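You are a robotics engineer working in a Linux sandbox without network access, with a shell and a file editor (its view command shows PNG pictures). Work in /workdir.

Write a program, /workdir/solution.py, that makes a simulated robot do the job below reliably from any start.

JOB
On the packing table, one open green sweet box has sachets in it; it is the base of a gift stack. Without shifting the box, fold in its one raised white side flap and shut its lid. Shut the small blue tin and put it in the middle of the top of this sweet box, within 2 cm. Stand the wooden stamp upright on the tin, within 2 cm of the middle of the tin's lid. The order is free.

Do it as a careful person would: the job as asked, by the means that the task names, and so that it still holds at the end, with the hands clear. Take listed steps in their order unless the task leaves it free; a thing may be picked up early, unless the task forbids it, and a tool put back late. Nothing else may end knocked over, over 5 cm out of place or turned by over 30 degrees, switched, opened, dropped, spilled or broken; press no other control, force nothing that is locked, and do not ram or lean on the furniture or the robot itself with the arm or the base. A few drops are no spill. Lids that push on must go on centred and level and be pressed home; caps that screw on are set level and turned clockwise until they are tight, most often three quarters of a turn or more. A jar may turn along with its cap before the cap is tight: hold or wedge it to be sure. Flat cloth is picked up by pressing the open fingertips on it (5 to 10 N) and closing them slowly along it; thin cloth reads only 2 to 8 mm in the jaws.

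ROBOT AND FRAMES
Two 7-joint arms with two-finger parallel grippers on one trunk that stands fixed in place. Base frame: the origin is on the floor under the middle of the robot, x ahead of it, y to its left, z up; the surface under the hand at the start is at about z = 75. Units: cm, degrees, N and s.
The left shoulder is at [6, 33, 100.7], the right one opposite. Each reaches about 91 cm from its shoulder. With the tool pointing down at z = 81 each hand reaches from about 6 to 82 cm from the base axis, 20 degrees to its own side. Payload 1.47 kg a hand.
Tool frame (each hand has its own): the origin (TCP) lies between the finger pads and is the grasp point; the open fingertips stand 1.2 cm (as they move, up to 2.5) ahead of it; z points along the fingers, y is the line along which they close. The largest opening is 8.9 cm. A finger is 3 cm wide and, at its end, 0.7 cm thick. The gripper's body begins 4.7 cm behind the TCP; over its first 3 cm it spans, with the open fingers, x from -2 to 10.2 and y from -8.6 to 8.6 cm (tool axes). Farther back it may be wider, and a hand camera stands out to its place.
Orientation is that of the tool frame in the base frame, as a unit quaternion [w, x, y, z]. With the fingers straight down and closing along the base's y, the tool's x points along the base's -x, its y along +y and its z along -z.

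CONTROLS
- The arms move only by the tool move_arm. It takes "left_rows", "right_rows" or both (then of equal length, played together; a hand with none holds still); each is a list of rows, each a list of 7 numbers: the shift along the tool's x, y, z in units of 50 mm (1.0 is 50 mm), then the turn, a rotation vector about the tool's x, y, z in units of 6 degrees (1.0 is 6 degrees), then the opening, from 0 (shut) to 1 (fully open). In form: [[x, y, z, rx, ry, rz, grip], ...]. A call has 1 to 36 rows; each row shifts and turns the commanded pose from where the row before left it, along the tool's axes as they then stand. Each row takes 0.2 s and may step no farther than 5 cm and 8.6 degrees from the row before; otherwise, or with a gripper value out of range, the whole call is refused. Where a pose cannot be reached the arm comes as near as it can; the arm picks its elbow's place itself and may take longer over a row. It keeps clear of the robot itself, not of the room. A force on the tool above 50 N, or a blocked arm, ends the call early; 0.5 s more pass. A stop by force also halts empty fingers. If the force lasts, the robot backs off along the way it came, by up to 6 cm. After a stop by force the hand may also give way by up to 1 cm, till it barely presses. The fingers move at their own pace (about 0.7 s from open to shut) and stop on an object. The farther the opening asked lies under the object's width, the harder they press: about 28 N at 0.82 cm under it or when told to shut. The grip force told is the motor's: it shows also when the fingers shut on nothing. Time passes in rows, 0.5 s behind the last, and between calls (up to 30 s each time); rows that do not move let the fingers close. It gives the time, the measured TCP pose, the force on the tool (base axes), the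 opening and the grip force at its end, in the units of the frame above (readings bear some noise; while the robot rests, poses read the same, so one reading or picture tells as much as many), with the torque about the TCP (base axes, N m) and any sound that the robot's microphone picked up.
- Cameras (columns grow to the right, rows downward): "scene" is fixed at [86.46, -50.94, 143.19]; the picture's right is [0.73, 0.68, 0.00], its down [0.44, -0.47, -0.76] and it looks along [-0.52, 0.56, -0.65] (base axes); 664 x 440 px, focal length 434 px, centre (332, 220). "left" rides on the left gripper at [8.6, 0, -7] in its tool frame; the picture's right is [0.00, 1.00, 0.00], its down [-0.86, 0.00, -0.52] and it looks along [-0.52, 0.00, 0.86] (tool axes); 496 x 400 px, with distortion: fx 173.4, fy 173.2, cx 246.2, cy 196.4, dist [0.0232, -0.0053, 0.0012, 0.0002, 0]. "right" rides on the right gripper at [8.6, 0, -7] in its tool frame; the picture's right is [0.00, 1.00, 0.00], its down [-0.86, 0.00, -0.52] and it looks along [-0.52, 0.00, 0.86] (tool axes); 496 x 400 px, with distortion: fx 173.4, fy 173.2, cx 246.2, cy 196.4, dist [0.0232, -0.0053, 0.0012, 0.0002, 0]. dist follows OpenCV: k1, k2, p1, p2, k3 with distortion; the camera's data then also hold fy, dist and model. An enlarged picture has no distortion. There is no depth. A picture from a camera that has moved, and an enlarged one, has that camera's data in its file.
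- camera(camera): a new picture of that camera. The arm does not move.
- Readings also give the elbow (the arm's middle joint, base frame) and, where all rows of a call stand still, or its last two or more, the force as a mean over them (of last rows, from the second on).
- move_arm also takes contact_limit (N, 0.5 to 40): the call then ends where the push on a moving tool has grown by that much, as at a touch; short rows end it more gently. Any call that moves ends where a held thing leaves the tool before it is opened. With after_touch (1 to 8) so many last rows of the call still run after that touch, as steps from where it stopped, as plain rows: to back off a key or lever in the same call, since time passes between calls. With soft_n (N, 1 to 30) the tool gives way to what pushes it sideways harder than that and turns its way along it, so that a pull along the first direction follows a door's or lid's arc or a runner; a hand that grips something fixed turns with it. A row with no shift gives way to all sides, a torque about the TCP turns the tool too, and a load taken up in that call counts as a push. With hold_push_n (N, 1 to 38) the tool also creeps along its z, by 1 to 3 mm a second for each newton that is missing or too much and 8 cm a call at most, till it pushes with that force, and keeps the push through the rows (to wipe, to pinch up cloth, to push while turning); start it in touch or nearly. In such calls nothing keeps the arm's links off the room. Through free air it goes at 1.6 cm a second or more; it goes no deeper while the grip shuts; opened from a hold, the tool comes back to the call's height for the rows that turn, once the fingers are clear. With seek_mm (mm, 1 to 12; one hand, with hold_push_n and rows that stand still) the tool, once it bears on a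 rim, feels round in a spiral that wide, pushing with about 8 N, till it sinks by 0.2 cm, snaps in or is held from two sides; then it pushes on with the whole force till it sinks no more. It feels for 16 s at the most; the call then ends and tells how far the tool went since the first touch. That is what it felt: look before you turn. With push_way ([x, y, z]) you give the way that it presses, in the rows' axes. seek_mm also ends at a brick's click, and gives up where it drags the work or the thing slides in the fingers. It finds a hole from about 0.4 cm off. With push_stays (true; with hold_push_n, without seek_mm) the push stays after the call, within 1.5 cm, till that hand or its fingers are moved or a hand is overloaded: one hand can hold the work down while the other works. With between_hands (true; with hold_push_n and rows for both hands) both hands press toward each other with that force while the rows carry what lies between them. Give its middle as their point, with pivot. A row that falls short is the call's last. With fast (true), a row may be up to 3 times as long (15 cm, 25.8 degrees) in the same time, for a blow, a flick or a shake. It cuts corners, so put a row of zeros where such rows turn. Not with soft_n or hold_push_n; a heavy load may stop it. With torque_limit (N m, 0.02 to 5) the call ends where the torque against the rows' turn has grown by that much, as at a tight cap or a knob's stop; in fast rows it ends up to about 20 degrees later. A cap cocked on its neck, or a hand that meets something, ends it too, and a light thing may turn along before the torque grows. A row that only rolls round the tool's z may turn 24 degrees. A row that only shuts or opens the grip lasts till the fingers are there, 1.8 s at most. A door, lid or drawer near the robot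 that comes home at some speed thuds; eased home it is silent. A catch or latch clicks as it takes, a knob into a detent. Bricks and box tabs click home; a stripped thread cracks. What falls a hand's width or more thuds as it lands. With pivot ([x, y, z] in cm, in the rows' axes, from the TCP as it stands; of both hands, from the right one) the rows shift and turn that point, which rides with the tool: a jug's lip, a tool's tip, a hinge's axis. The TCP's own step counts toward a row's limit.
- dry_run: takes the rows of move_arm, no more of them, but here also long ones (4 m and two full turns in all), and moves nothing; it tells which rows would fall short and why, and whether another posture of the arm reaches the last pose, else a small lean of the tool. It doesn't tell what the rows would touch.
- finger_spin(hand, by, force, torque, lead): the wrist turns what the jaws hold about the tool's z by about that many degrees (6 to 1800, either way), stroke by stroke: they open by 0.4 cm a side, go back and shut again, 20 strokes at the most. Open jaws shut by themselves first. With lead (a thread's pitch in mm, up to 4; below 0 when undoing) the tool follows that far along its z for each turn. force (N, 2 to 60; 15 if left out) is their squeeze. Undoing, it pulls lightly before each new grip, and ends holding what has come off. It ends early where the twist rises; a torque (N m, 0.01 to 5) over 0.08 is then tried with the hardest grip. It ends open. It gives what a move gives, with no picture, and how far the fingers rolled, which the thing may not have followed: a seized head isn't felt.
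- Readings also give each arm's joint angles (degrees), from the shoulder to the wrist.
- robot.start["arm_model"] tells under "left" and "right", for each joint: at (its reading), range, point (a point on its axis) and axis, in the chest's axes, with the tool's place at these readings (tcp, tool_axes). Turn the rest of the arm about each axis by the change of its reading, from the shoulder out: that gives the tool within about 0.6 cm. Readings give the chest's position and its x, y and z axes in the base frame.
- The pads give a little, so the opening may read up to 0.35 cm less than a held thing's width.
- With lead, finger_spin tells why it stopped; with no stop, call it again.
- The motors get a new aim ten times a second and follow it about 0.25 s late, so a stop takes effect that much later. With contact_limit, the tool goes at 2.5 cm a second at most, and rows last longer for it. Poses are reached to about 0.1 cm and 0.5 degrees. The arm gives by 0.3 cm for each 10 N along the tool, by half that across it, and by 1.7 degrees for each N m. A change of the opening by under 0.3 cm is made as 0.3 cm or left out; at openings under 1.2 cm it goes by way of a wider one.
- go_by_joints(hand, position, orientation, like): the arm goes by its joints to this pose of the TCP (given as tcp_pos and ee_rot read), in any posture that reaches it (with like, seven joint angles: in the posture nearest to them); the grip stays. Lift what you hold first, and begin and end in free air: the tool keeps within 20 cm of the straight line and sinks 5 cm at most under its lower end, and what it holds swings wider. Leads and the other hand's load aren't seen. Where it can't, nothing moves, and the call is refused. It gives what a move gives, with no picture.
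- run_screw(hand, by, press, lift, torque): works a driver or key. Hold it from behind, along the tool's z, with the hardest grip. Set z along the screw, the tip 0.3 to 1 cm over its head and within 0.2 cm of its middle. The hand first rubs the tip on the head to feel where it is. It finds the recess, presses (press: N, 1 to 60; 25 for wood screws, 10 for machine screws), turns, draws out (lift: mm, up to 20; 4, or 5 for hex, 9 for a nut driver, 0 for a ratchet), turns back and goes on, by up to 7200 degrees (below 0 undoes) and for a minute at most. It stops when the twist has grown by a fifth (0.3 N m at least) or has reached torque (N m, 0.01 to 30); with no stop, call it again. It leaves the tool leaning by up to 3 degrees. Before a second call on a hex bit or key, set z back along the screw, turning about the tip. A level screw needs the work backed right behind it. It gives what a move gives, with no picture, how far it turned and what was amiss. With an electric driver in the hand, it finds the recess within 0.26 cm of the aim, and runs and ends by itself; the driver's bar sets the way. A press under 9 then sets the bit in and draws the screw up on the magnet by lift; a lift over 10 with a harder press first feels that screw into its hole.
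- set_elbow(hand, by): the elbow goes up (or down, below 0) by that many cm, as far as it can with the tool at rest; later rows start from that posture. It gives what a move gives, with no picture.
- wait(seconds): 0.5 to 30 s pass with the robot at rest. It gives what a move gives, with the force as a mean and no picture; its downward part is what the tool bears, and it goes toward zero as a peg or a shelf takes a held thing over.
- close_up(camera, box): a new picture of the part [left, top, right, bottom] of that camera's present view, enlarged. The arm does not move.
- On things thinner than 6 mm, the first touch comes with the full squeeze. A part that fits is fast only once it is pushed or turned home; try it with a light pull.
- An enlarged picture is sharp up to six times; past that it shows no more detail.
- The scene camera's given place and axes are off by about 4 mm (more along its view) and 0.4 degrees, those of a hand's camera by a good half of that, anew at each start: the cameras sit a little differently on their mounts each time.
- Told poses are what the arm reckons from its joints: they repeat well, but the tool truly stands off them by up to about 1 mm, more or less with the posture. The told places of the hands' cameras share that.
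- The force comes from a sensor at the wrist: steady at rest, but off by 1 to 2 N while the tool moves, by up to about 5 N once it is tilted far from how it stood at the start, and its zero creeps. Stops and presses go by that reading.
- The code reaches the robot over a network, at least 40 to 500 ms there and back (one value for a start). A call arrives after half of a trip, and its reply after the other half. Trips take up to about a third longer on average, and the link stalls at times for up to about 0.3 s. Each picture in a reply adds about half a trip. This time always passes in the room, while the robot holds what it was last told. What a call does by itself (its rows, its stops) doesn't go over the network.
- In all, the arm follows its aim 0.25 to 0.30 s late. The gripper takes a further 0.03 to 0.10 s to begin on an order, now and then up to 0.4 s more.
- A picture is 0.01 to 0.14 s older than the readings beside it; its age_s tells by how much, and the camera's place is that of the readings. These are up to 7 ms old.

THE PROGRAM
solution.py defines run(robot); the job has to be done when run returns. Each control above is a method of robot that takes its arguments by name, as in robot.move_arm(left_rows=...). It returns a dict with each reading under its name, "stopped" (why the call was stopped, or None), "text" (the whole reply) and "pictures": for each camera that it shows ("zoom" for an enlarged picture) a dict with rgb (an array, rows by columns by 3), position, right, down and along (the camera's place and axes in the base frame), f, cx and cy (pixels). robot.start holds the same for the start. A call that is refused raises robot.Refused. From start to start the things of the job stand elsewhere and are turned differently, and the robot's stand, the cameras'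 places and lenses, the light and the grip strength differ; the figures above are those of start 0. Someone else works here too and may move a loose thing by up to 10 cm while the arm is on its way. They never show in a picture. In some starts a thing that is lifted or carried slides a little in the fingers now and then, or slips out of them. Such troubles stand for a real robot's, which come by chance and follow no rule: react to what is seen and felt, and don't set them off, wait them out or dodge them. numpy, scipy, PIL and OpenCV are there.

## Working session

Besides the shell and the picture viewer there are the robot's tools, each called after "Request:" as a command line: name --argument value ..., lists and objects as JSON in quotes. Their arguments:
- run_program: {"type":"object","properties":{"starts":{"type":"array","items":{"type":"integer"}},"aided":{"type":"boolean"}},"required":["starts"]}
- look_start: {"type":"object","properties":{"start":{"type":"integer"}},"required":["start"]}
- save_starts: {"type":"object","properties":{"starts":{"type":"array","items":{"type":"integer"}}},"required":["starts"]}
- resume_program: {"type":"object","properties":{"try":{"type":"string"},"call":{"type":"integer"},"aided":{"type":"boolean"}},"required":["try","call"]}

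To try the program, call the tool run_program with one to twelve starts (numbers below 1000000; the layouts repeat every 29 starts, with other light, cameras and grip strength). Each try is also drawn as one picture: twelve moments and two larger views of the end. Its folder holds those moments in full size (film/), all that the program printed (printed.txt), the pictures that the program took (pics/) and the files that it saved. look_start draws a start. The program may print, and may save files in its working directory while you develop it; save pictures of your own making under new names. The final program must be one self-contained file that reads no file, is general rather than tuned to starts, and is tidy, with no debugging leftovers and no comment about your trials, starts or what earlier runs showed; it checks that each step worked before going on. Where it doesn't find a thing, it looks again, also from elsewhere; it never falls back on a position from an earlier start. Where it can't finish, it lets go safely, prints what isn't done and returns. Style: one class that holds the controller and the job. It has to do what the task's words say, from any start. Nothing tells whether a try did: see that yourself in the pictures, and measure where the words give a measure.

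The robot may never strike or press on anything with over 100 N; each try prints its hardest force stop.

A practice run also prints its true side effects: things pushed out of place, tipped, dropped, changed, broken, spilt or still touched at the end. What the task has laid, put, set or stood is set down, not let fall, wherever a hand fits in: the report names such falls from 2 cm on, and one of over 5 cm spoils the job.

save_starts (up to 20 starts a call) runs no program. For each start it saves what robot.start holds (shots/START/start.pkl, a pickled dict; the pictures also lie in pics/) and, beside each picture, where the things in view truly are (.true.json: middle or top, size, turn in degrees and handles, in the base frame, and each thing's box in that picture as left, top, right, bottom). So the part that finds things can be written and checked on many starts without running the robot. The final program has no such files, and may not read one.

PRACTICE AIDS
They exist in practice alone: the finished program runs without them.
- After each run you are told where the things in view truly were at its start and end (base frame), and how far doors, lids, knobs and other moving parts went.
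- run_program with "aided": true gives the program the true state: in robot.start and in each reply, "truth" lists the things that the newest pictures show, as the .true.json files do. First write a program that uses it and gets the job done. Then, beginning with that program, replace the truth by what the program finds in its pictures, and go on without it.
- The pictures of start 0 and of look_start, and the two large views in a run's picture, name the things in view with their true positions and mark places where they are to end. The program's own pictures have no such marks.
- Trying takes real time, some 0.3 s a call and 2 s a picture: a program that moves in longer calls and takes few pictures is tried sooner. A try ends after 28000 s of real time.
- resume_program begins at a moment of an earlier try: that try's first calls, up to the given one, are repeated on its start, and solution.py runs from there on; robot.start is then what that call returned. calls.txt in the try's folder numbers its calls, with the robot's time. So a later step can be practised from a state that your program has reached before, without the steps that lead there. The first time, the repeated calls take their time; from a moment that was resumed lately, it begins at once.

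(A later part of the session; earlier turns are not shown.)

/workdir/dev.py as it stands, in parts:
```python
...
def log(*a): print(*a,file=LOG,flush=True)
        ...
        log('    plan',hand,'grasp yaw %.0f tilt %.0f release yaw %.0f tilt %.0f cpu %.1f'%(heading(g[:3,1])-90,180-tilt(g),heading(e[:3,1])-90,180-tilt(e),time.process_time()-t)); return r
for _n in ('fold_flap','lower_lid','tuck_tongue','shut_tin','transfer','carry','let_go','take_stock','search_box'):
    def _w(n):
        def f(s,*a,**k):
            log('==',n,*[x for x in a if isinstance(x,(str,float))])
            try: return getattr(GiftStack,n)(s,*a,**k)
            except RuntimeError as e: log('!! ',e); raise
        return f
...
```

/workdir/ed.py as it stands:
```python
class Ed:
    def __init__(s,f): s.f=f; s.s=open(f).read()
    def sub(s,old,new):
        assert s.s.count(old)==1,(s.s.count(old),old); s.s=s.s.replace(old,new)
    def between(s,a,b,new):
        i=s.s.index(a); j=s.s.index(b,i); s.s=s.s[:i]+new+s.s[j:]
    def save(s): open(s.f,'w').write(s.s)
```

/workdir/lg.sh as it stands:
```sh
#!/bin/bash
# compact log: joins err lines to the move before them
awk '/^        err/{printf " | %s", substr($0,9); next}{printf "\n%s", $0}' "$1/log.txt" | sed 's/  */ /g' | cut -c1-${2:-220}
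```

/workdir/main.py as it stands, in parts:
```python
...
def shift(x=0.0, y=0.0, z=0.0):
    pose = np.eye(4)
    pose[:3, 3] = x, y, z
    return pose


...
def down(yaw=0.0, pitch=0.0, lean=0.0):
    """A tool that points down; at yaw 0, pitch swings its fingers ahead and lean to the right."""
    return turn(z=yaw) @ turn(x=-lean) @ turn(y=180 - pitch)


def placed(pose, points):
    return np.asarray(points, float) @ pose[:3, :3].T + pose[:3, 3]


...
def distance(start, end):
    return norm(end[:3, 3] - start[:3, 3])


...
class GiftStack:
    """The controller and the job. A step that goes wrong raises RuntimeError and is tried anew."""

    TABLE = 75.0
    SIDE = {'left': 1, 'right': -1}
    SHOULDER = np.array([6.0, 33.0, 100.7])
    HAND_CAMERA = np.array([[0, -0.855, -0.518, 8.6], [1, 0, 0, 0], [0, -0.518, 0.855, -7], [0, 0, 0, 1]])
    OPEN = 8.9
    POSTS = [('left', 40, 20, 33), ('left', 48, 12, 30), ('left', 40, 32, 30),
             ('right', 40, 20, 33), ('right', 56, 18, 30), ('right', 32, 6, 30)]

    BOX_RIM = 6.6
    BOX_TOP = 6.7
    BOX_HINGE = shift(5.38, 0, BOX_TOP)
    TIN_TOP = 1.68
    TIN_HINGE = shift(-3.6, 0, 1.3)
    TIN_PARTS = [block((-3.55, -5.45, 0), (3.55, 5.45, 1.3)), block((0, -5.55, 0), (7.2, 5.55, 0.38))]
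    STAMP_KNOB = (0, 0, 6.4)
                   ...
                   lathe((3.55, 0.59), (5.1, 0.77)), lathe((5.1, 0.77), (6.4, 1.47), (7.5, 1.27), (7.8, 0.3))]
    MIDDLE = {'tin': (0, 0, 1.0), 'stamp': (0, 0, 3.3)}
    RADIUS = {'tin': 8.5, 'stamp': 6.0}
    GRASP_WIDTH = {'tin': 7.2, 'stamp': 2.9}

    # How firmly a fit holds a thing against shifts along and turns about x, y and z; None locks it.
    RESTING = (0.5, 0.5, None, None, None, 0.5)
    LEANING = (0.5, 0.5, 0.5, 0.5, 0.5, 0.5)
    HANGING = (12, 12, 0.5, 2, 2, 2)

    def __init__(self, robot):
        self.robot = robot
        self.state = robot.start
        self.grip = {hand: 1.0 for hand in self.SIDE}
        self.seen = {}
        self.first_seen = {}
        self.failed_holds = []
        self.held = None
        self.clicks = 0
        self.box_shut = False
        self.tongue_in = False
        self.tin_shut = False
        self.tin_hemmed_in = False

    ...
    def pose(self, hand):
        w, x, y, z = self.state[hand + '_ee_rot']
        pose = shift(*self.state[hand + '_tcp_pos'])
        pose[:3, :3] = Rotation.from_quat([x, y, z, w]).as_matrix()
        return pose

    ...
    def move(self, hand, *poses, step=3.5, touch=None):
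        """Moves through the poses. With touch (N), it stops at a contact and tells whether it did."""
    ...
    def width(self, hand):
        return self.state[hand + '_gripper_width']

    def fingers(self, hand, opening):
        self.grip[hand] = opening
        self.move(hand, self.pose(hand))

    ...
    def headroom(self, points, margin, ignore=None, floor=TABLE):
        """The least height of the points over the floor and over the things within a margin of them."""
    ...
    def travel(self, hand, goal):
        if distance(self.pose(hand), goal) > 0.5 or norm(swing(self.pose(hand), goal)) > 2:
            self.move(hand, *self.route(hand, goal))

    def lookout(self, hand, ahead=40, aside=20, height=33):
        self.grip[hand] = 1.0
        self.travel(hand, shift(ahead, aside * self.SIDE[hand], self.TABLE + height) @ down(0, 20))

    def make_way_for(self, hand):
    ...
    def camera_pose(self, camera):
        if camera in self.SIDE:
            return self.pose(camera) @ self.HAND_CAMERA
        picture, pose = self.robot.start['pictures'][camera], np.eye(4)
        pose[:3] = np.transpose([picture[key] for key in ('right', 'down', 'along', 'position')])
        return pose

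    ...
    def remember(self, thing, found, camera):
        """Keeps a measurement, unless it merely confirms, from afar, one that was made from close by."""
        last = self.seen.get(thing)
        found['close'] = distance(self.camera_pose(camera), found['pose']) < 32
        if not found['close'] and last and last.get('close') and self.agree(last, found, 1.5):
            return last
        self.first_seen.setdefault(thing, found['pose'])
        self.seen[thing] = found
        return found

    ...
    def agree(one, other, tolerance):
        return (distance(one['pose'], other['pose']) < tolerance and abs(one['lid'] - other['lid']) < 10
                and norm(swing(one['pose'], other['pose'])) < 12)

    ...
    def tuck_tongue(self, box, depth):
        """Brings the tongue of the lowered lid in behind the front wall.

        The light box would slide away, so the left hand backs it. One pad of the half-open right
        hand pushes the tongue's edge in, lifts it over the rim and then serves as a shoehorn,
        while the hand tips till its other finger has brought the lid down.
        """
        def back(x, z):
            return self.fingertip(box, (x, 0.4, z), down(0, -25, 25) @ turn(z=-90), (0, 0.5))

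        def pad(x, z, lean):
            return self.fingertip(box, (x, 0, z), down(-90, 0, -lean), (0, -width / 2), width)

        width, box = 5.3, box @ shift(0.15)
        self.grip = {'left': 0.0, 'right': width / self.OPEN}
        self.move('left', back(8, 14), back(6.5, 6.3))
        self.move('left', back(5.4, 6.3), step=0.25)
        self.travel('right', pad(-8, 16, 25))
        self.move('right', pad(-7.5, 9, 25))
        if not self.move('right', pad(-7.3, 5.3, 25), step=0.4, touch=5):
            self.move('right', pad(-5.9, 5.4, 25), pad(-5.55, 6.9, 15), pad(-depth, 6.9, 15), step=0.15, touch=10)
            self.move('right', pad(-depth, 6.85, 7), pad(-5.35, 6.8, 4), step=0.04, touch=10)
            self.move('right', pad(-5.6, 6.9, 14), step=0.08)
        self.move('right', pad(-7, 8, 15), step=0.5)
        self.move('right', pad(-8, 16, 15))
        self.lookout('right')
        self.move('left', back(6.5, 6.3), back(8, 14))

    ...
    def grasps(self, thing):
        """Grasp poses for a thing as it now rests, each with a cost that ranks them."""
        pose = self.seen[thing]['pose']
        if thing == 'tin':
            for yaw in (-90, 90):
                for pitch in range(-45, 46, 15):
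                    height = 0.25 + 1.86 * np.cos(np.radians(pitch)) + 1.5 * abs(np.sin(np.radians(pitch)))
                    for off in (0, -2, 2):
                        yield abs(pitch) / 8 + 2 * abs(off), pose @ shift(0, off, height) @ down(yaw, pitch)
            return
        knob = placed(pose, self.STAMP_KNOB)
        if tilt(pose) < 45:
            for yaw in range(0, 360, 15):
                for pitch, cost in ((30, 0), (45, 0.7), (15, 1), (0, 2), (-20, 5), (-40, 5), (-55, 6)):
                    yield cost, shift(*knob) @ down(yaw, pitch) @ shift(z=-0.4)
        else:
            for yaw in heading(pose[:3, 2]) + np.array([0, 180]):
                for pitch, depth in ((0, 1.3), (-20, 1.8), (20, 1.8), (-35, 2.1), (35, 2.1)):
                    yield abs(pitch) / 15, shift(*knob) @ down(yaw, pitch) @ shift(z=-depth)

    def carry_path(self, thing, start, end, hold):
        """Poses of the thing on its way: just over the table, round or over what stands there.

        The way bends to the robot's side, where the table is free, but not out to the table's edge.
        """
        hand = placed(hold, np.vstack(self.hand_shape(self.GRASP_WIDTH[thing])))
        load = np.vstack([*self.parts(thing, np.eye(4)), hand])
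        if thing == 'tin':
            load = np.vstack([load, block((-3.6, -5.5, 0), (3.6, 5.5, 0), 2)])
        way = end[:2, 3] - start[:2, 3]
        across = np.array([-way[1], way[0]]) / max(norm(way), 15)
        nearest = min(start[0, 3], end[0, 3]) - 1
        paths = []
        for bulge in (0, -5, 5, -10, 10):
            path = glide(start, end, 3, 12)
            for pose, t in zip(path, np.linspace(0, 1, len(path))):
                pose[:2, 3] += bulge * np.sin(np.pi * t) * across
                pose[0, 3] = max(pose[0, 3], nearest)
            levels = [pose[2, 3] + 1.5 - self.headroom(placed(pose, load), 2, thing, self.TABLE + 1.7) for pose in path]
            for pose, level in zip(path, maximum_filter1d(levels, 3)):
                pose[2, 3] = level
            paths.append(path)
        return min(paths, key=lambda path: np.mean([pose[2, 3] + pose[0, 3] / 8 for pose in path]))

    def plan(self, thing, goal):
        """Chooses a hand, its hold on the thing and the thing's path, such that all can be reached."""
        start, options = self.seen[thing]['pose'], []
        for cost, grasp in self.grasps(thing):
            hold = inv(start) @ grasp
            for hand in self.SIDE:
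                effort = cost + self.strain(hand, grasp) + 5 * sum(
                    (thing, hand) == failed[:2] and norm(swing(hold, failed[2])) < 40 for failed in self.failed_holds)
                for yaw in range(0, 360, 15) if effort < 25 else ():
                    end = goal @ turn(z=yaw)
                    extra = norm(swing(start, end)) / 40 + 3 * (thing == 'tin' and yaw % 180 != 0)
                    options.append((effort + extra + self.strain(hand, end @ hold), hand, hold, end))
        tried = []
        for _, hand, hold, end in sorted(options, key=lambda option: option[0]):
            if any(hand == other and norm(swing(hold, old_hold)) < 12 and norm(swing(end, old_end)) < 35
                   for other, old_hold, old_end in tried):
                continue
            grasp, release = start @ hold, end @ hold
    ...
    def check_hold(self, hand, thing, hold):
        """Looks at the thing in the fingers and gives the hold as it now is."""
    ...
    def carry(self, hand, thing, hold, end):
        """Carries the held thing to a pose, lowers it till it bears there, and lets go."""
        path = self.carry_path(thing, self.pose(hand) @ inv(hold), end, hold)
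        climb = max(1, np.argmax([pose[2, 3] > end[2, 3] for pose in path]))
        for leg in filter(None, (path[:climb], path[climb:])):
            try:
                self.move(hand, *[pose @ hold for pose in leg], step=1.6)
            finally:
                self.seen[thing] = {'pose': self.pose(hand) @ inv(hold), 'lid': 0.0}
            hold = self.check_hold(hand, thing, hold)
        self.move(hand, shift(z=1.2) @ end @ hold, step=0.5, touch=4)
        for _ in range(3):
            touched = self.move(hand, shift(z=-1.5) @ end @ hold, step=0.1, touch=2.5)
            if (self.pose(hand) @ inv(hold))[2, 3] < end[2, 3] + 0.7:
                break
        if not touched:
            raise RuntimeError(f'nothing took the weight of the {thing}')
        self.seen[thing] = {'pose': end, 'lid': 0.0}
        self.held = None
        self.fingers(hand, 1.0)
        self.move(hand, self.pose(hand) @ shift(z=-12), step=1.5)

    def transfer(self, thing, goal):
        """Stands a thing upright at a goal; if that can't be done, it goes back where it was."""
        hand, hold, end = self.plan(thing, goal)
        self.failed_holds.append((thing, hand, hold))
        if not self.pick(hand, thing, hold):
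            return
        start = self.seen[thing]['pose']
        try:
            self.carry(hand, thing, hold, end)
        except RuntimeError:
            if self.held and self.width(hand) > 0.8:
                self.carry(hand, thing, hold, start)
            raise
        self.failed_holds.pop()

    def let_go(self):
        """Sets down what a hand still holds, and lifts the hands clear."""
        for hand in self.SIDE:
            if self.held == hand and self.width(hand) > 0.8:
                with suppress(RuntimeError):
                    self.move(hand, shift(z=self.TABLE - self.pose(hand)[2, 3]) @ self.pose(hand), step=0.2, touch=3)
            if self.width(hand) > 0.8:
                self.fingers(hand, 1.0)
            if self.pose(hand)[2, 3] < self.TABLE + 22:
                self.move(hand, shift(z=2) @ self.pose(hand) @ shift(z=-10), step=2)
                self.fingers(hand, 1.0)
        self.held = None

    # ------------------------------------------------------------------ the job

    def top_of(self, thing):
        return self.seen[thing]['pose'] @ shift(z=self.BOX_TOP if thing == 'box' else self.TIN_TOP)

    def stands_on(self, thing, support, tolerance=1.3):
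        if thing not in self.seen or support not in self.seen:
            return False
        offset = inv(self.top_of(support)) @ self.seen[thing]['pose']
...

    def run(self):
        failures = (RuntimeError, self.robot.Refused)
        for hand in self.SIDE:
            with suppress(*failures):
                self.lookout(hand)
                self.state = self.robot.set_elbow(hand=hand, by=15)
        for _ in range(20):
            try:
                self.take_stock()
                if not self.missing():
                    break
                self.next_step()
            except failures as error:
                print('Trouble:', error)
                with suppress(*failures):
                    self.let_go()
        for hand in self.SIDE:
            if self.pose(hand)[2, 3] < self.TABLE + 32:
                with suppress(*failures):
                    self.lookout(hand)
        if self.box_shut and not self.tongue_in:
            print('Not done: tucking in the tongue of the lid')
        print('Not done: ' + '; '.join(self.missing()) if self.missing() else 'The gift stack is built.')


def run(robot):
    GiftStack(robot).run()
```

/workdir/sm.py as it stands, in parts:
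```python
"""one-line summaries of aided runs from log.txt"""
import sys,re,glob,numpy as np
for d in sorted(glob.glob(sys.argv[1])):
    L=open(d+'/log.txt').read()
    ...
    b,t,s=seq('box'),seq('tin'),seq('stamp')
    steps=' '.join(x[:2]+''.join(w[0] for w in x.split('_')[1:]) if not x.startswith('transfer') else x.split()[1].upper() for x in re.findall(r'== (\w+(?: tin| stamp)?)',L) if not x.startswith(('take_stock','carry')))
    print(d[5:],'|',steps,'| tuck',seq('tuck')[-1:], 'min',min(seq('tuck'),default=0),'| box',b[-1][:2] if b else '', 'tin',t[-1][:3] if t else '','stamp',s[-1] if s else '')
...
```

```bash
cd /workdir && python3 - <<'E'
from ed import Ed
e=Ed('main.py')
e.sub("HANGING = (12, 12, 0.5, 2, 2, 2)","HANGING = (6, 6, 0.5, 2, 2, 2)")
e.sub('''    OPEN = 8.9
''','''    OPEN = 8.9
    ELBOW_UP = [35, -38, -6, 137, -14, 64, -146]
''')
e.sub('''    def lookout(self, hand, ahead=40, aside=20, height=33):
        self.grip[hand] = 1.0
        self.travel(hand, shift(ahead, aside * self.SIDE[hand], self.TABLE + height) @ down(0, 20))
''','''    def post(self, hand, ahead=40, aside=20, height=33):
        return shift(ahead, aside * self.SIDE[hand], self.TABLE + height) @ down(0, 20)

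    def lookout(self, hand, *place):
        self.grip[hand] = 1.0
        self.travel(hand, self.post(hand, *place))

    def unwind(self, hand):
        """Takes a hand to its lookout in a posture that leaves all joints room for the work."""
        if self.pose(hand)[2, 3] < self.TABLE + 25:
            self.lookout(hand)
        goal = self.post(hand)
        quaternion = np.roll(Rotation.from_matrix(goal[:3, :3]).as_quat(), 1)
        self.state = self.robot.go_by_joints(hand=hand, position=goal[:3, 3].tolist(),
                                             orientation=quaternion.tolist(), like=self.ELBOW_UP)
''')
e.sub('''        found['close'] = distance(self.camera_pose(camera), found['pose']) < 32
        if not found['close'] and last and last.get('close') and self.agree(last, found, 1.5):
''','''        reach = distance(self.camera_pose(camera), found['pose'])
        found['close'] = reach < 32
        if not found['close'] and last and last.get('close') and self.agree(last, found, 1 + reach / 50):
''')
e.sub('''yield cost, shift(*knob) @ down(yaw, pitch) @ shift(z=-0.4)''','''yield cost, shift(*knob) @ shift(z=-0.6) @ down(yaw, pitch) @ shift(z=-0.4)''')
e.sub('''[pose[2, 3] + 1.5 - self.headroom(placed(pose, load), 2, thing, self.TABLE + 1.7) for pose in path]''','''[pose[2, 3] + 2.5 - self.headroom(placed(pose, load), 2, thing, self.TABLE + 0.8) for pose in path]''')
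e.between('''        path = self.carry_path(thing, self.pose(hand) @ inv(hold), end, hold)''','''        self.move(hand, shift(z=1.2)''','''        path, first_hold = self.carry_path(thing, self.pose(hand) @ inv(hold), end, hold), hold
        climb = max(1, np.argmax([pose[2, 3] > end[2, 3] for pose in path]))
        for leg in filter(None, (path[:climb], path[climb:])):
            try:
                self.move(hand, *[pose @ hold for pose in leg], step=1.6)
                hold = self.check_hold(hand, thing, hold)
            finally:
                self.seen[thing] = {'pose': self.pose(hand) @ inv(hold), 'lid': 0.0}
            if distance(first_hold, hold) > 1.8 and leg[-1][2, 3] < end[2, 3]:
                raise RuntimeError(f'the {thing} slid too far in the fingers')
''')
e.sub('''            if self.held and self.width(hand) > 0.8:
                self.carry(hand, thing, hold, start)
''','''            now = self.seen[thing]['pose']
            if self.held and self.width(hand) > 0.8 and now[2, 3] > self.TABLE + self.BOX_RIM:
                self.carry(hand, thing, self.check_hold(hand, thing, hold), start)
''')
e.sub('''"""Stands a thing upright at a goal; if that can't be done, it goes back where it was."""''','''"""Stands a thing upright at a goal; if that fails high over the table, it goes back where it was."""''')
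e.sub('''        for hand in self.SIDE:
            with suppress(*failures):
                self.lookout(hand)
                self.state = self.robot.set_elbow(hand=hand, by=15)
        for _ in range(20):''','''        self.get_ready()
        for _ in range(20):''')
e.sub('''                with suppress(*failures):
                    self.let_go()
''','''                self.get_ready()
''')
e.sub('''    def run(self):
        failures = (RuntimeError, self.robot.Refused)
''','''    def run(self):
''')
e.sub("except failures as error","except self.failures as error")
e.sub("with suppress(*failures):","with suppress(*self.failures):")
e.sub('''        self.state = robot.start
''','''        self.failures = (RuntimeError, robot.Refused)
        self.state = robot.start
''')
e.between('''    def let_go(self):''','''    # ------------------------------------------------------------------ the job''','''    def let_go(self, hand):
        """Sets down what a hand still holds, and lifts it clear."""
        if self.held == hand:
            if self.width(hand) > 0.8:
                with suppress(RuntimeError):
                    self.move(hand, shift(z=self.TABLE - self.pose(hand)[2, 3]) @ self.pose(hand), step=0.15, touch=3)
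            self.held = None
        if 0.8 < self.width(hand) < self.OPEN - 0.3:
            self.fingers(hand, 1.0)
        if self.pose(hand)[2, 3] < self.TABLE + 22:
            self.move(hand, shift(z=2) @ self.pose(hand) @ shift(z=-10), step=2)

    def get_ready(self):
        """Frees both hands and takes them to their lookouts."""
        for action in (self.let_go, self.unwind):
            for hand in sorted(self.SIDE, key=lambda name: self.pose(name)[1, 3] * self.SIDE[name]):
                with suppress(*self.failures):
                    action(hand)

''')
e.save()
e=Ed('dev.py')
e.sub("'let_go','take_stock'","'let_go','unwind','take_stock'")
e.sub("except RuntimeError as e: log('!! ',e); raise","except Exception as e: log('!! ',e); raise")
e.save()
E
sed -i "s/x.startswith(('take_stock','carry'))/x.startswith(('take_stock','carry','unwind'))/" sm.py
awk 'length>120{print FILENAME": "FNR}' main.py; cat main.py dev.py > solution.py
```

```text
(no output)
```

Request:
run_program --starts '[56,53,78,7,57]' --aided true

```text
start 56: the program ran to its end; ended at 232 s after 96 calls; force stops 0; side effects: none; picture: runs/023_start56/film.png
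truly, at the start (base frame, cm): right packed box right dust flap middle [50.6, 20.7, 82.2], turned to 29.9 degrees (shut 0.0, open 150.0); right packed box lid middle [50.7, 27.5, 86.5], turned to 66.0 degrees (shut 0.0, open 115.0); ink pad lid middle [45.5, 0.7, 79.3], turned to 49.9 degrees (shut 0.0, open 135.0); ink pad middle [46.9, 0.9, 75.7], turned 96.0 degrees; right packed box top top [50.7, 27.5, 86.6], turned -65.0 degrees; rubber stamp middle [83.3, 8.7, 78.9], turned -84.0 degrees; right packed box tuck flap middle [48.0, 26.2, 91.7], turned to 62.1 degrees (shut 10.0, open 80.0); tuck flap middle [39.1, 83.2, 75.7], turned to -0.0 degrees (shut 0.0, open 90.0); upper dust flap middle [32.9, 85.6, 75.1], turned to 0.0 degrees (shut 0.0, open 90.0); upper dust flap middle [33.1, 86.2, 75.3], turned to 0.3 degrees (shut 0.0, open 90.0); tuck flap middle [40.6, 83.1, 75.3], turned to 0.0 degrees (shut 0.0, open 90.0); tuck flap middle [44.6, 78.4, 75.0], turned to -0.3 degrees (shut 0.0, open 90.0); tuck flap middle [44.6, 78.8, 75.1], turned to -0.3 degrees (shut 0.0, open 90.0); tuck flap middle [41.0, 83.9, 75.5], turned to 0.0 degrees (shut 0.0, open 90.0); upper dust flap middle [29.2, 90.6, 75.8], turned to 0.0 degrees (shut 0.0, open 90.0); upper dust flap middle [29.1, 90.4, 75.4], turned to 0.0 degrees (shut 0.0, open 90.0)
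truly, at the end (base frame, cm): right packed box right dust flap middle [50.8, 21.0, 81.5], turned to -0.0 degrees (shut 0.0, open 150.0); right packed box lid middle [48.1, 26.3, 81.6], turned to -0.0 degrees (shut 0.0, open 115.0); ink pad lid middle [48.5, 26.2, 83.2], turned to -0.0 degrees (shut 0.0, open 135.0); ink pad middle [48.4, 26.2, 82.4], turned 116.0 degrees; right packed box top top [48.0, 26.2, 81.7], turned -65.0 degrees; rubber stamp middle [48.1, 26.1, 87.3], turned -33.0 degrees; right packed box tuck flap middle [43.4, 24.0, 80.7], turned to 9.9 degrees (shut 10.0, open 80.0); right packed box left dust flap middle [45.7, 31.7, 81.5], turned to -0.0 degrees (shut 0.0, open 150.0); sweet sachet middle [48.3, 26.5, 77.8], turned 26.0 degrees; packed sweet box middle [48.0, 26.2, 78.3], turned -65.0 degrees; sweet sachet middle [48.3, 26.5, 77.2], turned 26.0 degrees; sweet sachet middle [48.3, 26.5, 76.6], turned 26.0 degrees; sweet sachet middle [48.3, 26.5, 76.1], turned 26.0 degrees; sweet sachet middle [48.2, 27.5, 75.5], turned 26.0 degrees; check scale tare button middle [55.0, -47.2, 76.9], slid to -0.0 (shut 0.0, open 0.2); sweet sachet middle [59.9, 21.6, 75.3], turned 153.0 degrees
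truly, parts that move: right packed box right dust flap turns from 0 (shut) to 150 (open) degrees: 29.9 at the start, -0 to 29.9 on the way, -0 at the end; right packed box lid turns from 0 (shut) to 115 (open) degrees: 66 at the start, -0 to 66 on the way, -0 at the end; ink pad lid turns from 0 (shut) to 135 (open) degrees: 49.9 at the start, -0 to 49.9 on the way, -0 at the end; right packed box tuck flap turns from 10 (shut) to 80 (open) degrees: 62.1 at the start, 0.5 to 75.2 on the way, 9.9 at the end; tuck flap turns from 0 (shut) to 90 (open) degrees: -0 at the start, -0 to -0 on the way, -0 at the end; upper dust flap turns from 0 (shut) to 90 (open) degrees: 0 at the start, 0 to 0 on the way, 0 at the end; upper dust flap turns from 0 (shut) to 90 (open) degrees: 0.3 at the start, 0.3 to 0.3 on the way, 0.3 at the end; tuck flap turns from 0 (shut) to 90 (open) degrees: 0 at the start, 0 to 0 on the way, 0 at the end
The gift stack is built.

start 53: the program ran to its end; ended at 239 s after 114 calls; force stops 0; side effects: none; picture: runs/023_start53/film.png
truly, at the start (base frame, cm): right packed box right dust flap middle [53.7, 9.3, 82.2], turned to 29.9 degrees (shut 0.0, open 150.0); right packed box lid middle [54.9, 16.0, 86.5], turned to 66.0 degrees (shut 0.0, open 115.0); ink pad lid middle [45.6, -10.0, 79.3], turned to 49.9 degrees (shut 0.0, open 135.0); ink pad middle [46.9, -10.2, 75.7], turned 85.0 degrees; right packed box top top [55.0, 16.0, 86.6], turned -75.0 degrees; rubber stamp middle [86.4, -8.7, 78.9], turned -95.0 degrees; right packed box tuck flap middle [52.0, 15.2, 91.7], turned to 62.1 degrees (shut 10.0, open 80.0); right packed box left dust flap middle [50.6, 21.0, 81.5], turned to -0.0 degrees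 (shut 0.0, open 150.0); sweet sachet middle [52.1, 15.4, 77.8], turned 15.0 degrees; packed sweet box middle [51.8, 15.2, 78.3], turned -75.0 degrees; sweet sachet middle [52.1, 15.4, 77.2], turned 15.0 degrees; sweet sachet middle [52.1, 15.4, 76.6], turned 15.0 degrees; sweet sachet middle [52.1, 15.4, 76.1], turned 15.0 degrees
truly, at the end (base frame, cm): right packed box right dust flap middle [53.8, 9.5, 81.5], turned to -0.0 degrees (shut 0.0, open 150.0); right packed box lid middle [52.0, 15.2, 81.6], turned to -0.0 degrees (shut 0.0, open 115.0); ink pad lid middle [52.6, 14.9, 83.2], turned to -0.0 degrees (shut 0.0, open 135.0); ink pad middle [52.5, 14.8, 82.4], turned 106.0 degrees; right packed box top top [51.9, 15.2, 81.7], turned -75.0 degrees; rubber stamp middle [52.4, 15.1, 87.3], turned -90.0 degrees; right packed box left dust flap middle [50.6, 21.0, 81.5], turned to -0.0 degrees (shut 0.0, open 150.0); right packed box tuck flap middle [47.0, 13.8, 80.7], turned to 9.9 degrees (shut 10.0, open 80.0)
truly, parts that move: right packed box right dust flap turns from 0 (shut) to 150 (open) degrees: 29.9 at the start, -0 to 29.9 on the way, -0 at the end; right packed box lid turns from 0 (shut) to 115 (open) degrees: 66 at the start, -0 to 66 on the way, -0 at the end; ink pad lid turns from 0 (shut) to 135 (open) degrees: 49.9 at the start, -0 to 49.9 on the way, -0 at the end; right packed box tuck flap turns from 10 (shut) to 80 (open) degrees: 62.1 at the start, 0.6 to 74.1 on the way, 9.9 at the end; right packed box left dust flap turns from 0 (shut) to 150 (open) degrees: -0 at the start, -0 to -0 on the way, -0 at the end; check scale tare button slides from 0 (shut) to 2 (open) mm: -0 at the start, -0 to -0 on the way, -0 at the end
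The gift stack is built.

start 78: the program ran to its end; ended at 197 s after 94 calls; force stops 0; side effects: none; picture: runs/023_start78/film.png
truly, at the start (base frame, cm): right packed box right dust flap middle [57.1, 15.2, 82.2], turned to 29.9 degrees (shut 0.0, open 150.0); right packed box lid middle [57.9, 21.9, 86.5], turned to 66.0 degrees (shut 0.0, open 115.0); ink pad lid middle [51.2, -7.0, 79.3], turned to 49.9 degrees (shut 0.0, open 135.0); ink pad middle [52.6, -7.0, 75.7], turned 89.0 degrees; right packed box top top [57.9, 21.9, 86.6], turned -71.0 degrees; rubber stamp middle [59.5, -14.3, 78.9], turned -91.0 degrees; right packed box tuck flap middle [55.1, 20.9, 91.7], turned to 62.1 degrees (shut 10.0, open 80.0); right packed box left dust flap middle [53.2, 26.6, 81.5], turned to -0.0 degrees (shut 0.0, open 150.0); sweet sachet middle [55.1, 21.1, 77.8], turned 19.0 degrees; packed sweet box middle [54.8, 20.9, 78.3], turned -71.0 degrees; sweet sachet middle [55.1, 21.1, 77.2], turned 19.0 degrees; sweet sachet middle [55.1, 21.1, 76.6], turned 19.0 degrees; sweet sachet middle [55.1, 21.1, 76.1], turned 19.0 degrees; sweet sachet middle [71.7, 26.5, 75.8], turned -51.0 degrees; sweet sachet middle [73.2, 35.4, 77.1], turned -68.0 degrees; sweet sachet middle [74.3, 34.9, 77.6], turned -73.0 degrees
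truly, at the end (base frame, cm): right packed box right dust flap middle [56.9, 15.3, 81.5], turned to -0.0 degrees (shut 0.0, open 150.0); right packed box lid middle [54.7, 20.8, 81.6], turned to -0.0 degrees (shut 0.0, open 115.0); ink pad lid middle [54.6, 20.7, 83.2], turned to -0.0 degrees (shut 0.0, open 135.0); ink pad middle [54.5, 20.6, 82.4], turned 110.0 degrees; right packed box top top [54.6, 20.8, 81.7], turned -70.0 degrees; rubber stamp middle [55.2, 20.7, 87.3], turned -85.0 degrees; right packed box tuck flap middle [49.8, 19.0, 80.7], turned to 9.9 degrees (shut 10.0, open 80.0); right packed box left dust flap middle [52.9, 26.5, 81.5], turned to -0.0 degrees (shut 0.0, open 150.0); sweet sachet middle [54.9, 21.0, 77.8], turned 20.0 degrees; packed sweet box middle [54.6, 20.8, 78.3], turned -70.0 degrees; sweet sachet middle [54.9, 21.0, 77.2], turned 20.0 degrees; sweet sachet middle [54.9, 22.0, 75.5], turned 20.0 degrees; check scale tare button middle [54.1, -52.7, 76.9], slid to -0.0 (shut 0.0, open 0.2); sweet sachet middle [66.4, 15.1, 75.3], turned 147.0 degrees; check scale middle [62.3, -46.7, 75.9], turned -87.0 degrees
truly, parts that move: right packed box right dust flap turns from 0 (shut) to 150 (open) degrees: 29.9 at the start, -0 to 29.9 on the way, -0 at the end; right packed box lid turns from 0 (shut) to 115 (open) degrees: 66 at the start, -0 to 66 on the way, -0 at the end; ink pad lid turns from 0 (shut) to 135 (open) degrees: 49.9 at the start, -0 to 49.9 on the way, -0 at the end; right packed box tuck flap turns from 10 (shut) to 80 (open) degrees: 62.1 at the start, 0.9 to 74.4 on the way, 9.9 at the end; right packed box left dust flap turns from 0 (shut) to 150 (open) degrees: -0 at the start, -0 to -0 on the way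, -0 at the end; check scale tare button slides from 0 (shut) to 2 (open) mm: -0 at the start, -0 to -0 on the way, -0 at the end
The gift stack is built.

start 7: the program ran to its end; ended at 257 s after 125 calls; force stops 0; side effects: none; picture: runs/023_start7/film.png
truly, at the start (base frame, cm): right packed box right dust flap middle [60.2, 11.0, 82.2], turned to 29.9 degrees (shut 0.0, open 150.0); right packed box lid middle [61.1, 17.7, 86.5], turned to 66.0 degrees (shut 0.0, open 115.0); ink pad lid middle [52.9, -11.8, 79.3], turned to 49.9 degrees (shut 0.0, open 135.0); ink pad middle [54.3, -11.9, 75.7], turned 88.0 degrees; right packed box top top [61.2, 17.7, 86.6], turned -72.0 degrees; rubber stamp middle [72.3, -26.0, 78.9], turned -92.0 degrees; right packed box tuck flap middle [58.3, 16.8, 91.7], turned to 62.1 degrees (shut 10.0, open 80.0); upper dust flap middle [51.1, 77.7, 75.1], turned to 0.0 degrees (shut 0.0, open 90.0); upper dust flap middle [51.4, 78.2, 75.3], turned to 0.3 degrees (shut 0.0, open 90.0); upper dust flap middle [48.0, 83.1, 75.8], turned to 0.0 degrees (shut 0.0, open 90.0); upper dust flap middle [45.7, 84.3, 75.6], turned to 0.6 degrees (shut 0.0, open 90.0); upper dust flap middle [47.9, 83.0, 75.4], turned to 0.0 degrees (shut 0.0, open 90.0); tuck flap middle [56.9, 74.4, 75.7], turned to -0.0 degrees (shut 0.0, open 90.0); upper dust flap middle [48.3, 85.4, 76.0], turned to 0.0 degrees (shut 0.0, open 90.0); tuck flap middle [58.4, 74.2, 75.3], turned to 0.0 degrees (shut 0.0, open 90.0); upper side panel middle [51.7, 82.3, 75.3], turned to -0.0 degrees (shut 0.0, open 90.0)
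truly, at the end (base frame, cm): right packed box right dust flap middle [60.4, 11.2, 81.5], turned to -0.0 degrees (shut 0.0, open 150.0); right packed box lid middle [58.3, 16.8, 81.6], turned to -0.0 degrees (shut 0.0, open 115.0); ink pad lid middle [58.7, 17.1, 83.2], turned to -0.0 degrees (shut 0.0, open 135.0); ink pad middle [58.6, 17.1, 82.4], turned 109.0 degrees; right packed box top top [58.3, 16.7, 81.7], turned -72.0 degrees; rubber stamp middle [59.0, 17.3, 87.3], turned -56.0 degrees; right packed box left dust flap middle [56.6, 22.5, 81.5], turned to -0.0 degrees (shut 0.0, open 150.0)
truly, parts that move: right packed box right dust flap turns from 0 (shut) to 150 (open) degrees: 29.9 at the start, -0 to 29.9 on the way, -0 at the end; right packed box lid turns from 0 (shut) to 115 (open) degrees: 66 at the start, -0 to 66 on the way, -0 at the end; ink pad lid turns from 0 (shut) to 135 (open) degrees: 49.9 at the start, -0 to 49.9 on the way, -0 at the end; right packed box tuck flap turns from 10 (shut) to 80 (open) degrees: 62.1 at the start, -3.3 to 76.6 on the way, 9.9 at the end; upper dust flap turns from 0 (shut) to 90 (open) degrees: 0 at the start, 0 to 0 on the way, 0 at the end; upper dust flap turns from 0 (shut) to 90 (open) degrees: 0.3 at the start, 0.3 to 0.3 on the way, 0.3 at the end; upper dust flap turns from 0 (shut) to 90 (open) degrees: 0 at the start, 0 to 0 on the way, 0 at the end; upper dust flap turns from 0 (shut) to 90 (open) degrees: 0.6 at the start, 0.6 to 0.6 on the way, 0.6 at the end
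The gift stack is built.

start 57: the program ran to its end; ended at 242 s after 110 calls; force stops 0; side effects: none; picture: runs/023_start57/film.png
truly, at the start (base frame, cm): right packed box right dust flap middle [52.3, 17.4, 82.2], turned to 29.9 degrees (shut 0.0, open 150.0); right packed box lid middle [52.3, 24.2, 86.5], turned to 66.0 degrees (shut 0.0, open 115.0); ink pad lid middle [47.5, -1.5, 79.3], turned to 49.9 degrees (shut 0.0, open 135.0); ink pad middle [48.9, -1.4, 75.7], turned 95.0 degrees; right packed box top top [52.4, 24.2, 86.6], turned -65.0 degrees; rubber stamp middle [56.7, -22.4, 78.9], turned -85.0 degrees; right packed box tuck flap middle [49.6, 22.9, 91.7], turned to 62.1 degrees (shut 10.0, open 80.0); right packed box left dust flap middle [47.2, 28.3, 81.5], turned to -0.0 degrees (shut 0.0, open 150.0); sweet sachet middle [49.7, 23.0, 77.8], turned 25.0 degrees; packed sweet box middle [49.4, 22.8, 78.3], turned -65.0 degrees; sweet sachet middle [49.7, 23.0, 77.2], turned 25.0 degrees; sweet sachet middle [49.7, 23.0, 76.6], turned 25.0 degrees; sweet sachet middle [49.7, 23.0, 76.1], turned 25.0 degrees; sweet sachet middle [61.5, 18.3, 75.3], turned 153.0 degrees; sweet sachet middle [65.6, 30.1, 75.8], turned -45.0 degrees; sweet sachet middle [67.8, 26.0, 76.1], turned -36.0 degrees
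truly, at the end (base frame, cm): right packed box right dust flap middle [52.0, 17.5, 81.5], turned to -0.0 degrees (shut 0.0, open 150.0); right packed box lid middle [49.2, 22.8, 81.6], turned to -0.0 degrees (shut 0.0, open 115.0); ink pad lid middle [49.1, 22.8, 83.2], turned to -0.0 degrees (shut 0.0, open 135.0); ink pad middle [49.0, 22.8, 82.4], turned 116.0 degrees; right packed box top top [49.2, 22.8, 81.7], turned -64.0 degrees; rubber stamp middle [49.0, 22.6, 87.3], turned -63.0 degrees; right packed box left dust flap middle [46.8, 28.2, 81.5], turned to -0.0 degrees (shut 0.0, open 150.0); right packed box tuck flap middle [44.6, 20.5, 80.7], turned to 9.9 degrees (shut 10.0, open 80.0); sweet sachet middle [49.4, 23.0, 77.8], turned 26.0 degrees; sweet sachet middle [49.4, 23.0, 77.2], turned 26.0 degrees; packed sweet box middle [49.2, 22.8, 78.3], turned -64.0 degrees; sweet sachet middle [49.4, 23.0, 76.6], turned 26.0 degrees; sweet sachet middle [49.3, 24.0, 75.5], turned 26.0 degrees; sweet sachet middle [49.4, 23.0, 76.1], turned 26.0 degrees; tuck flap middle [46.3, 75.1, 75.0], turned to -0.3 degrees (shut 0.0, open 90.0); tuck flap middle [46.4, 75.5, 75.1], turned to -0.3 degrees (shut 0.0, open 90.0)
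truly, parts that move: right packed box right dust flap turns from 0 (shut) to 150 (open) degrees: 29.9 at the start, -0 to 29.9 on the way, -0 at the end; right packed box lid turns from 0 (shut) to 115 (open) degrees: 66 at the start, -0 to 66 on the way, -0 at the end; ink pad lid turns from 0 (shut) to 135 (open) degrees: 49.9 at the start, -0 to 49.9 on the way, -0 at the end; right packed box tuck flap turns from 10 (shut) to 80 (open) degrees: 62.1 at the start, -0.6 to 73.3 on the way, 9.9 at the end; right packed box left dust flap turns from 0 (shut) to 150 (open) degrees: -0 at the start, -0 to -0 on the way, -0 at the end; tuck flap turns from 0 (shut) to 90 (open) degrees: -0.3 at the start, -0.3 to -0.3 on the way, -0.3 at the end; tuck flap turns from 0 (shut) to 90 (open) degrees: -0.3 at the start, -0.3 to -0.3 on the way, -0.3 at the end; check scale tare button slides from 0 (shut) to 2 (open) mm: -0 at the start, -0 to -0 on the way, -0 at the end
Trouble: the fingers did not close on the tin
The gift stack is built.
```

```bash
cd /workdir && python3 sm.py 'runs/023*'; for s in 56 78 7; do grep -h go_by runs/023_start$s/log.txt | cut -c1-260; done; for s in 53 7; do echo == $s; ./lg.sh runs/023*start$s 175 | sed -n '/== tuck/,/== lower/p' | grep -e box= -e tuck; done; ./lg.sh runs/023*57 175 | sed -n '/== transfer tin/,$p' | head -12; ./lg.sh runs/023_start7 175 | grep -e ' box \[' -e '== lower' -e tongue_sh
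```

```text
023_start53 | leg leg seb fof lol tut lol tut lol sht TIN STAMP | tuck [9.9] min 0.6 | box (51.9, 15.2) tin (52.5, 14.8, 82.4) stamp (52.4, 15.1, 87.3, -90.0, 0)
023_start56 | leg leg seb fof lol tut lol sht TIN STAMP | tuck [9.9] min 0.5 | box (48.0, 26.2) tin (48.4, 26.2, 82.4) stamp (48.1, 26.1, 87.3, -33.0, 0)
023_start57 | leg leg seb fof lol tut lol sht TIN leg leg TIN STAMP | tuck [9.9] min -0.6 | box (49.2, 22.8) tin (49.0, 22.8, 82.4) stamp (49.0, 22.6, 87.3, -63.0, 0)
      !!  the fingers did not close on the tin
023_start7 | leg leg seb fof lol tut lol tut lol sht TIN TIN STAMP | tuck [9.9] min -3.3 | box (58.3, 16.7) tin (58.6, 17.1, 82.4) stamp (59.0, 17.3, 87.3, -56.0, 0)
      SLID [ 0.42 -0.07 -0.3 ] [ 1. -8.  0.]
023_start78 | leg leg seb fof lol tut lol sht TIN STAMP | tuck [9.9] min 0.9 | box (54.6, 20.8) tin (54.5, 20.6, 82.4) stamp (55.2, 20.7, 87.3, -85.0, 0)
1 go_by_joints [-107.3, -19.2, 39.4, 104.7, 12.0, 90.3, 110.5] [35.4, -37.6, -7.2, 136.9, -15.4, 63.6, -146.2]  
2 go_by_joints [35.0, -37.6, -6.9, 136.9, -15.2, 63.5, -146.3] [35.4, -37.5, -7.1, 136.9, -15.5, 63.7, -146.2]  box=(47.8,26.1,78.3,-65.0,0)
1 go_by_joints [-70.5, -33.0, 56.6, 116.9, 27.3, 83.5, 158.0] [35.3, -37.7, -7.1, 137.0, -15.5, 63.6, -146.2]  
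2 go_by_joints [34.2, -37.7, -6.2, 137.2, -14.8, 63.2, -146.5] [35.4, -37.7, -7.1, 136.9, -15.5, 63.7, -146.2]  
1 go_by_joints [-36.6, -15.2, -6.4, 114.2, -1.7, 81.0, 137.5] [35.0, -37.9, -6.9, 137.1, -15.4, 63.4, -146.0]  
2 go_by_joints [35.9, -37.5, -7.5, 136.9, -15.7, 63.7, -146.1] [35.1, -37.8, -6.8, 137.1, -15.5, 63.4, -145.9]  box=(58.1,16.8,78.3,-72.0,0)
== 53
== tuck_tongue 4.9
28 r 59.9 [49.63, 14.29, 84.83] F [-1.2, -0.7, -0.3] w 5.31 q 34 34 18..-38 heard: thud lid=14.7 tuck=1.9 box=(52.4,15.3,78.3,-74.0,0)
29 r 65.2 [49.71, 14.28, 84.6] F [1.1, 0.7, 3.9] w 5.36 q 31 40 22..-46 lid=10.1 tuck=12.3 box=(52.3,15.3,78.3,-75.0,0)
30 r 68.0 [48.72, 14.02, 84.39] F [0.5, -0.3, -0.1] w 5.28 q 34 34 19..-39 lid=1.1 tuck=59.4
== tuck_tongue 4.8
43 r 102.3 [46.01, 13.35, 94.15] F [0.4, 0.1, 0.2] w 5.28 q 28 18 27..-28 box=(52.2,15.2,78.3,-75.0,0)
46 r 111.5 [49.56, 14.33, 84.69] F [-1.3, -0.8, 0.0] w 5.31 q 28 36 27..-34 heard: thud lid=13.7 tuck=0.6 box=(52.3,15.3,78.3,-75.0,0)
47 r 117.1 [49.58, 14.3, 84.33] F [0.5, 0.4, 1.6] w 5.36 q 26 42 30..-42 lid=6.6 tuck=5.3 box=(52.0,15.2,78.3,-75.0,0)
48 r 119.9 [48.86, 14.07, 84.69] F [0.1, -0.5, 0.0] w 5.28 q 27 35 27..-35 lid=6.2 tuck=5.5 box=(51.9,15.2,78.3,-75.0,0)
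== 7
== tuck_tongue 4.9
27 r 64.3 [55.79, 16.05, 84.7] F [-1.4, -0.6, -0.1] w 5.33 q 38 44 12..-50 heard: thud lid=14.9 tuck=-0.5 box=(58.5,16.9,78.3,-72.0,0)
28 r 69.1 [55.87, 16.09, 84.49] F [0.0, -1.0, 3.3] w 5.36 q 37 52 15..-56 lid=10.2 tuck=8.5 box=(58.4,16.9,78.3,-72.0,0)
29 r 71.9 [55.01, 15.86, 84.59] F [-1.2, -0.2, -0.5] w 5.33 q 38 43 12..-50 lid=7.8 tuck=32.4 box=(58.5,17.0,78.3,-72.0,0)
30 r 73.3 [53.72, 15.35, 85.88] F [0.4, -0.4, -0.3] w 5.29 q 38 39 12..-48 lid=6.9 tuck=63.4 box=(58.5,16.9,78.3,-72.0,0)
== tuck_tongue 4.8
46 r 117.3 [55.82, 16.1, 84.76] F [-1.4, -0.9, -0.3] w 5.33 q 34 45 17..-48 heard: thud lid=13.9 tuck=-3.3 box=(58.6,16.9,78.3,-72.0,0)
47 r 122.9 [55.71, 16.07, 84.32] F [0.2, -0.1, 0.3] w 5.33 q 34 53 20..-54 lid=7.8 tuck=4.9 box=(58.3,16.8,78.3,-72.0,0)
== transfer tin
59 dry l every row is in reach
 plan left grasp yaw -264 tilt 0 release yaw -244 tilt 0 cpu 0.2
60 l 144.5 [48.94, -1.33, 89.11] F [0.0, 0.3, -0.3] w 8.88 q 26 20 14..-42 
61 left tin [48.8 -1.4 75.7] yaw 6 tilt 0 lid 0.0 q 0.89 err 0.21
62 l 146.6 [48.8, -1.39, 82.73] F [0.0, -0.2, -0.5] w 8.88 q 27 25 13..-41 
63 left tin [48.8 -1.4 75.7] yaw 6 tilt 0 lid 0.0 q 0.89 err 0.18
64 l 150.3 [48.86, -1.45, 77.15] F [0.1, 0.2, 1.8] w 8.88 q 28 31 12..-39 tin=(57.3,2.1,75.7,98.0,0)
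65 l 152.2 [49.5, -1.61, 78.32] F [3.2, 1.4, 17.1] w 0.0 q 28 30 12..-38 tin=(53.5,1.5,75.7,98.0,0)
!! the fingers did not close on the tin
== let_go left
66 l 154.2 [48.8, -1.43, 88.97] F [0.1, 0.4, -0.7] w 0.0 q 26 20 14..-41 tin=(52.8,1.6,75.7,98.0,0)
8 left box [58.3 16.9 78.3] yaw 18 tilt 0 lid 66.2 q 0.75 flap 32 err 0.25
10 left box [58.2 16.9 78.3] yaw 17 tilt 0 lid 66.2 q 0.88 flap 32 err 0.17
15 left box [58.2 16.9 78.3] yaw 18 tilt 0 lid 66.1 q 0.88 flap 1 err 0.23
== lower_lid 66.10740876314722
21 left box [58.4 16.9 78.3] yaw 18 tilt 0 lid 0.4 q 0.73 flap 0 err 0.35
 tongue_shows True
== lower_lid
40 left box [58.7 17.1 78.3] yaw 18 tilt 0 lid 0.1 q 0.73 flap 0 err 0.33
 tongue_shows True
== lower_lid
58 left box [58.4 16.9 78.3] yaw 18 tilt 0 lid 2.4 q 0.68 flap 0 err 0.28
 tongue_shows False
 tongue_shows False
62 left box [58.6 16.8 78.3] yaw 19 tilt 0 lid 0.0 q 0.68 flap 0 err 0.36
77 left box [58.5 17. 78.3] yaw 19 tilt 0 lid 0.0 q 0.71 flap 0 err 0.32
88 left box [58.5 16.9 78.3] yaw 19 tilt 0 lid 0.0 q 0.71 flap 0 err 0.28
106 left box [57.9 16.8 78.3] yaw 17 tilt 0 lid 0.0 q 0.46 flap 0 err 0.39
```

```bash
cd /workdir && python3 - <<'E'
from ed import Ed
e=Ed('main.py')
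e.sub('''            self.move('right', pad(-depth, 6.85, 7), pad(-5.35, 6.8, 4), step=0.04, touch=10)
''','''            self.move('right', pad(-depth, 6.85, 6), pad(-depth - 0.1, 6.8, 4.5), pad(-5.35, 6.8, 3.5),
                      step=0.04, touch=10)
''')
e.save()
E
cat main.py dev.py > solution.py
```

```text
(no output)
```

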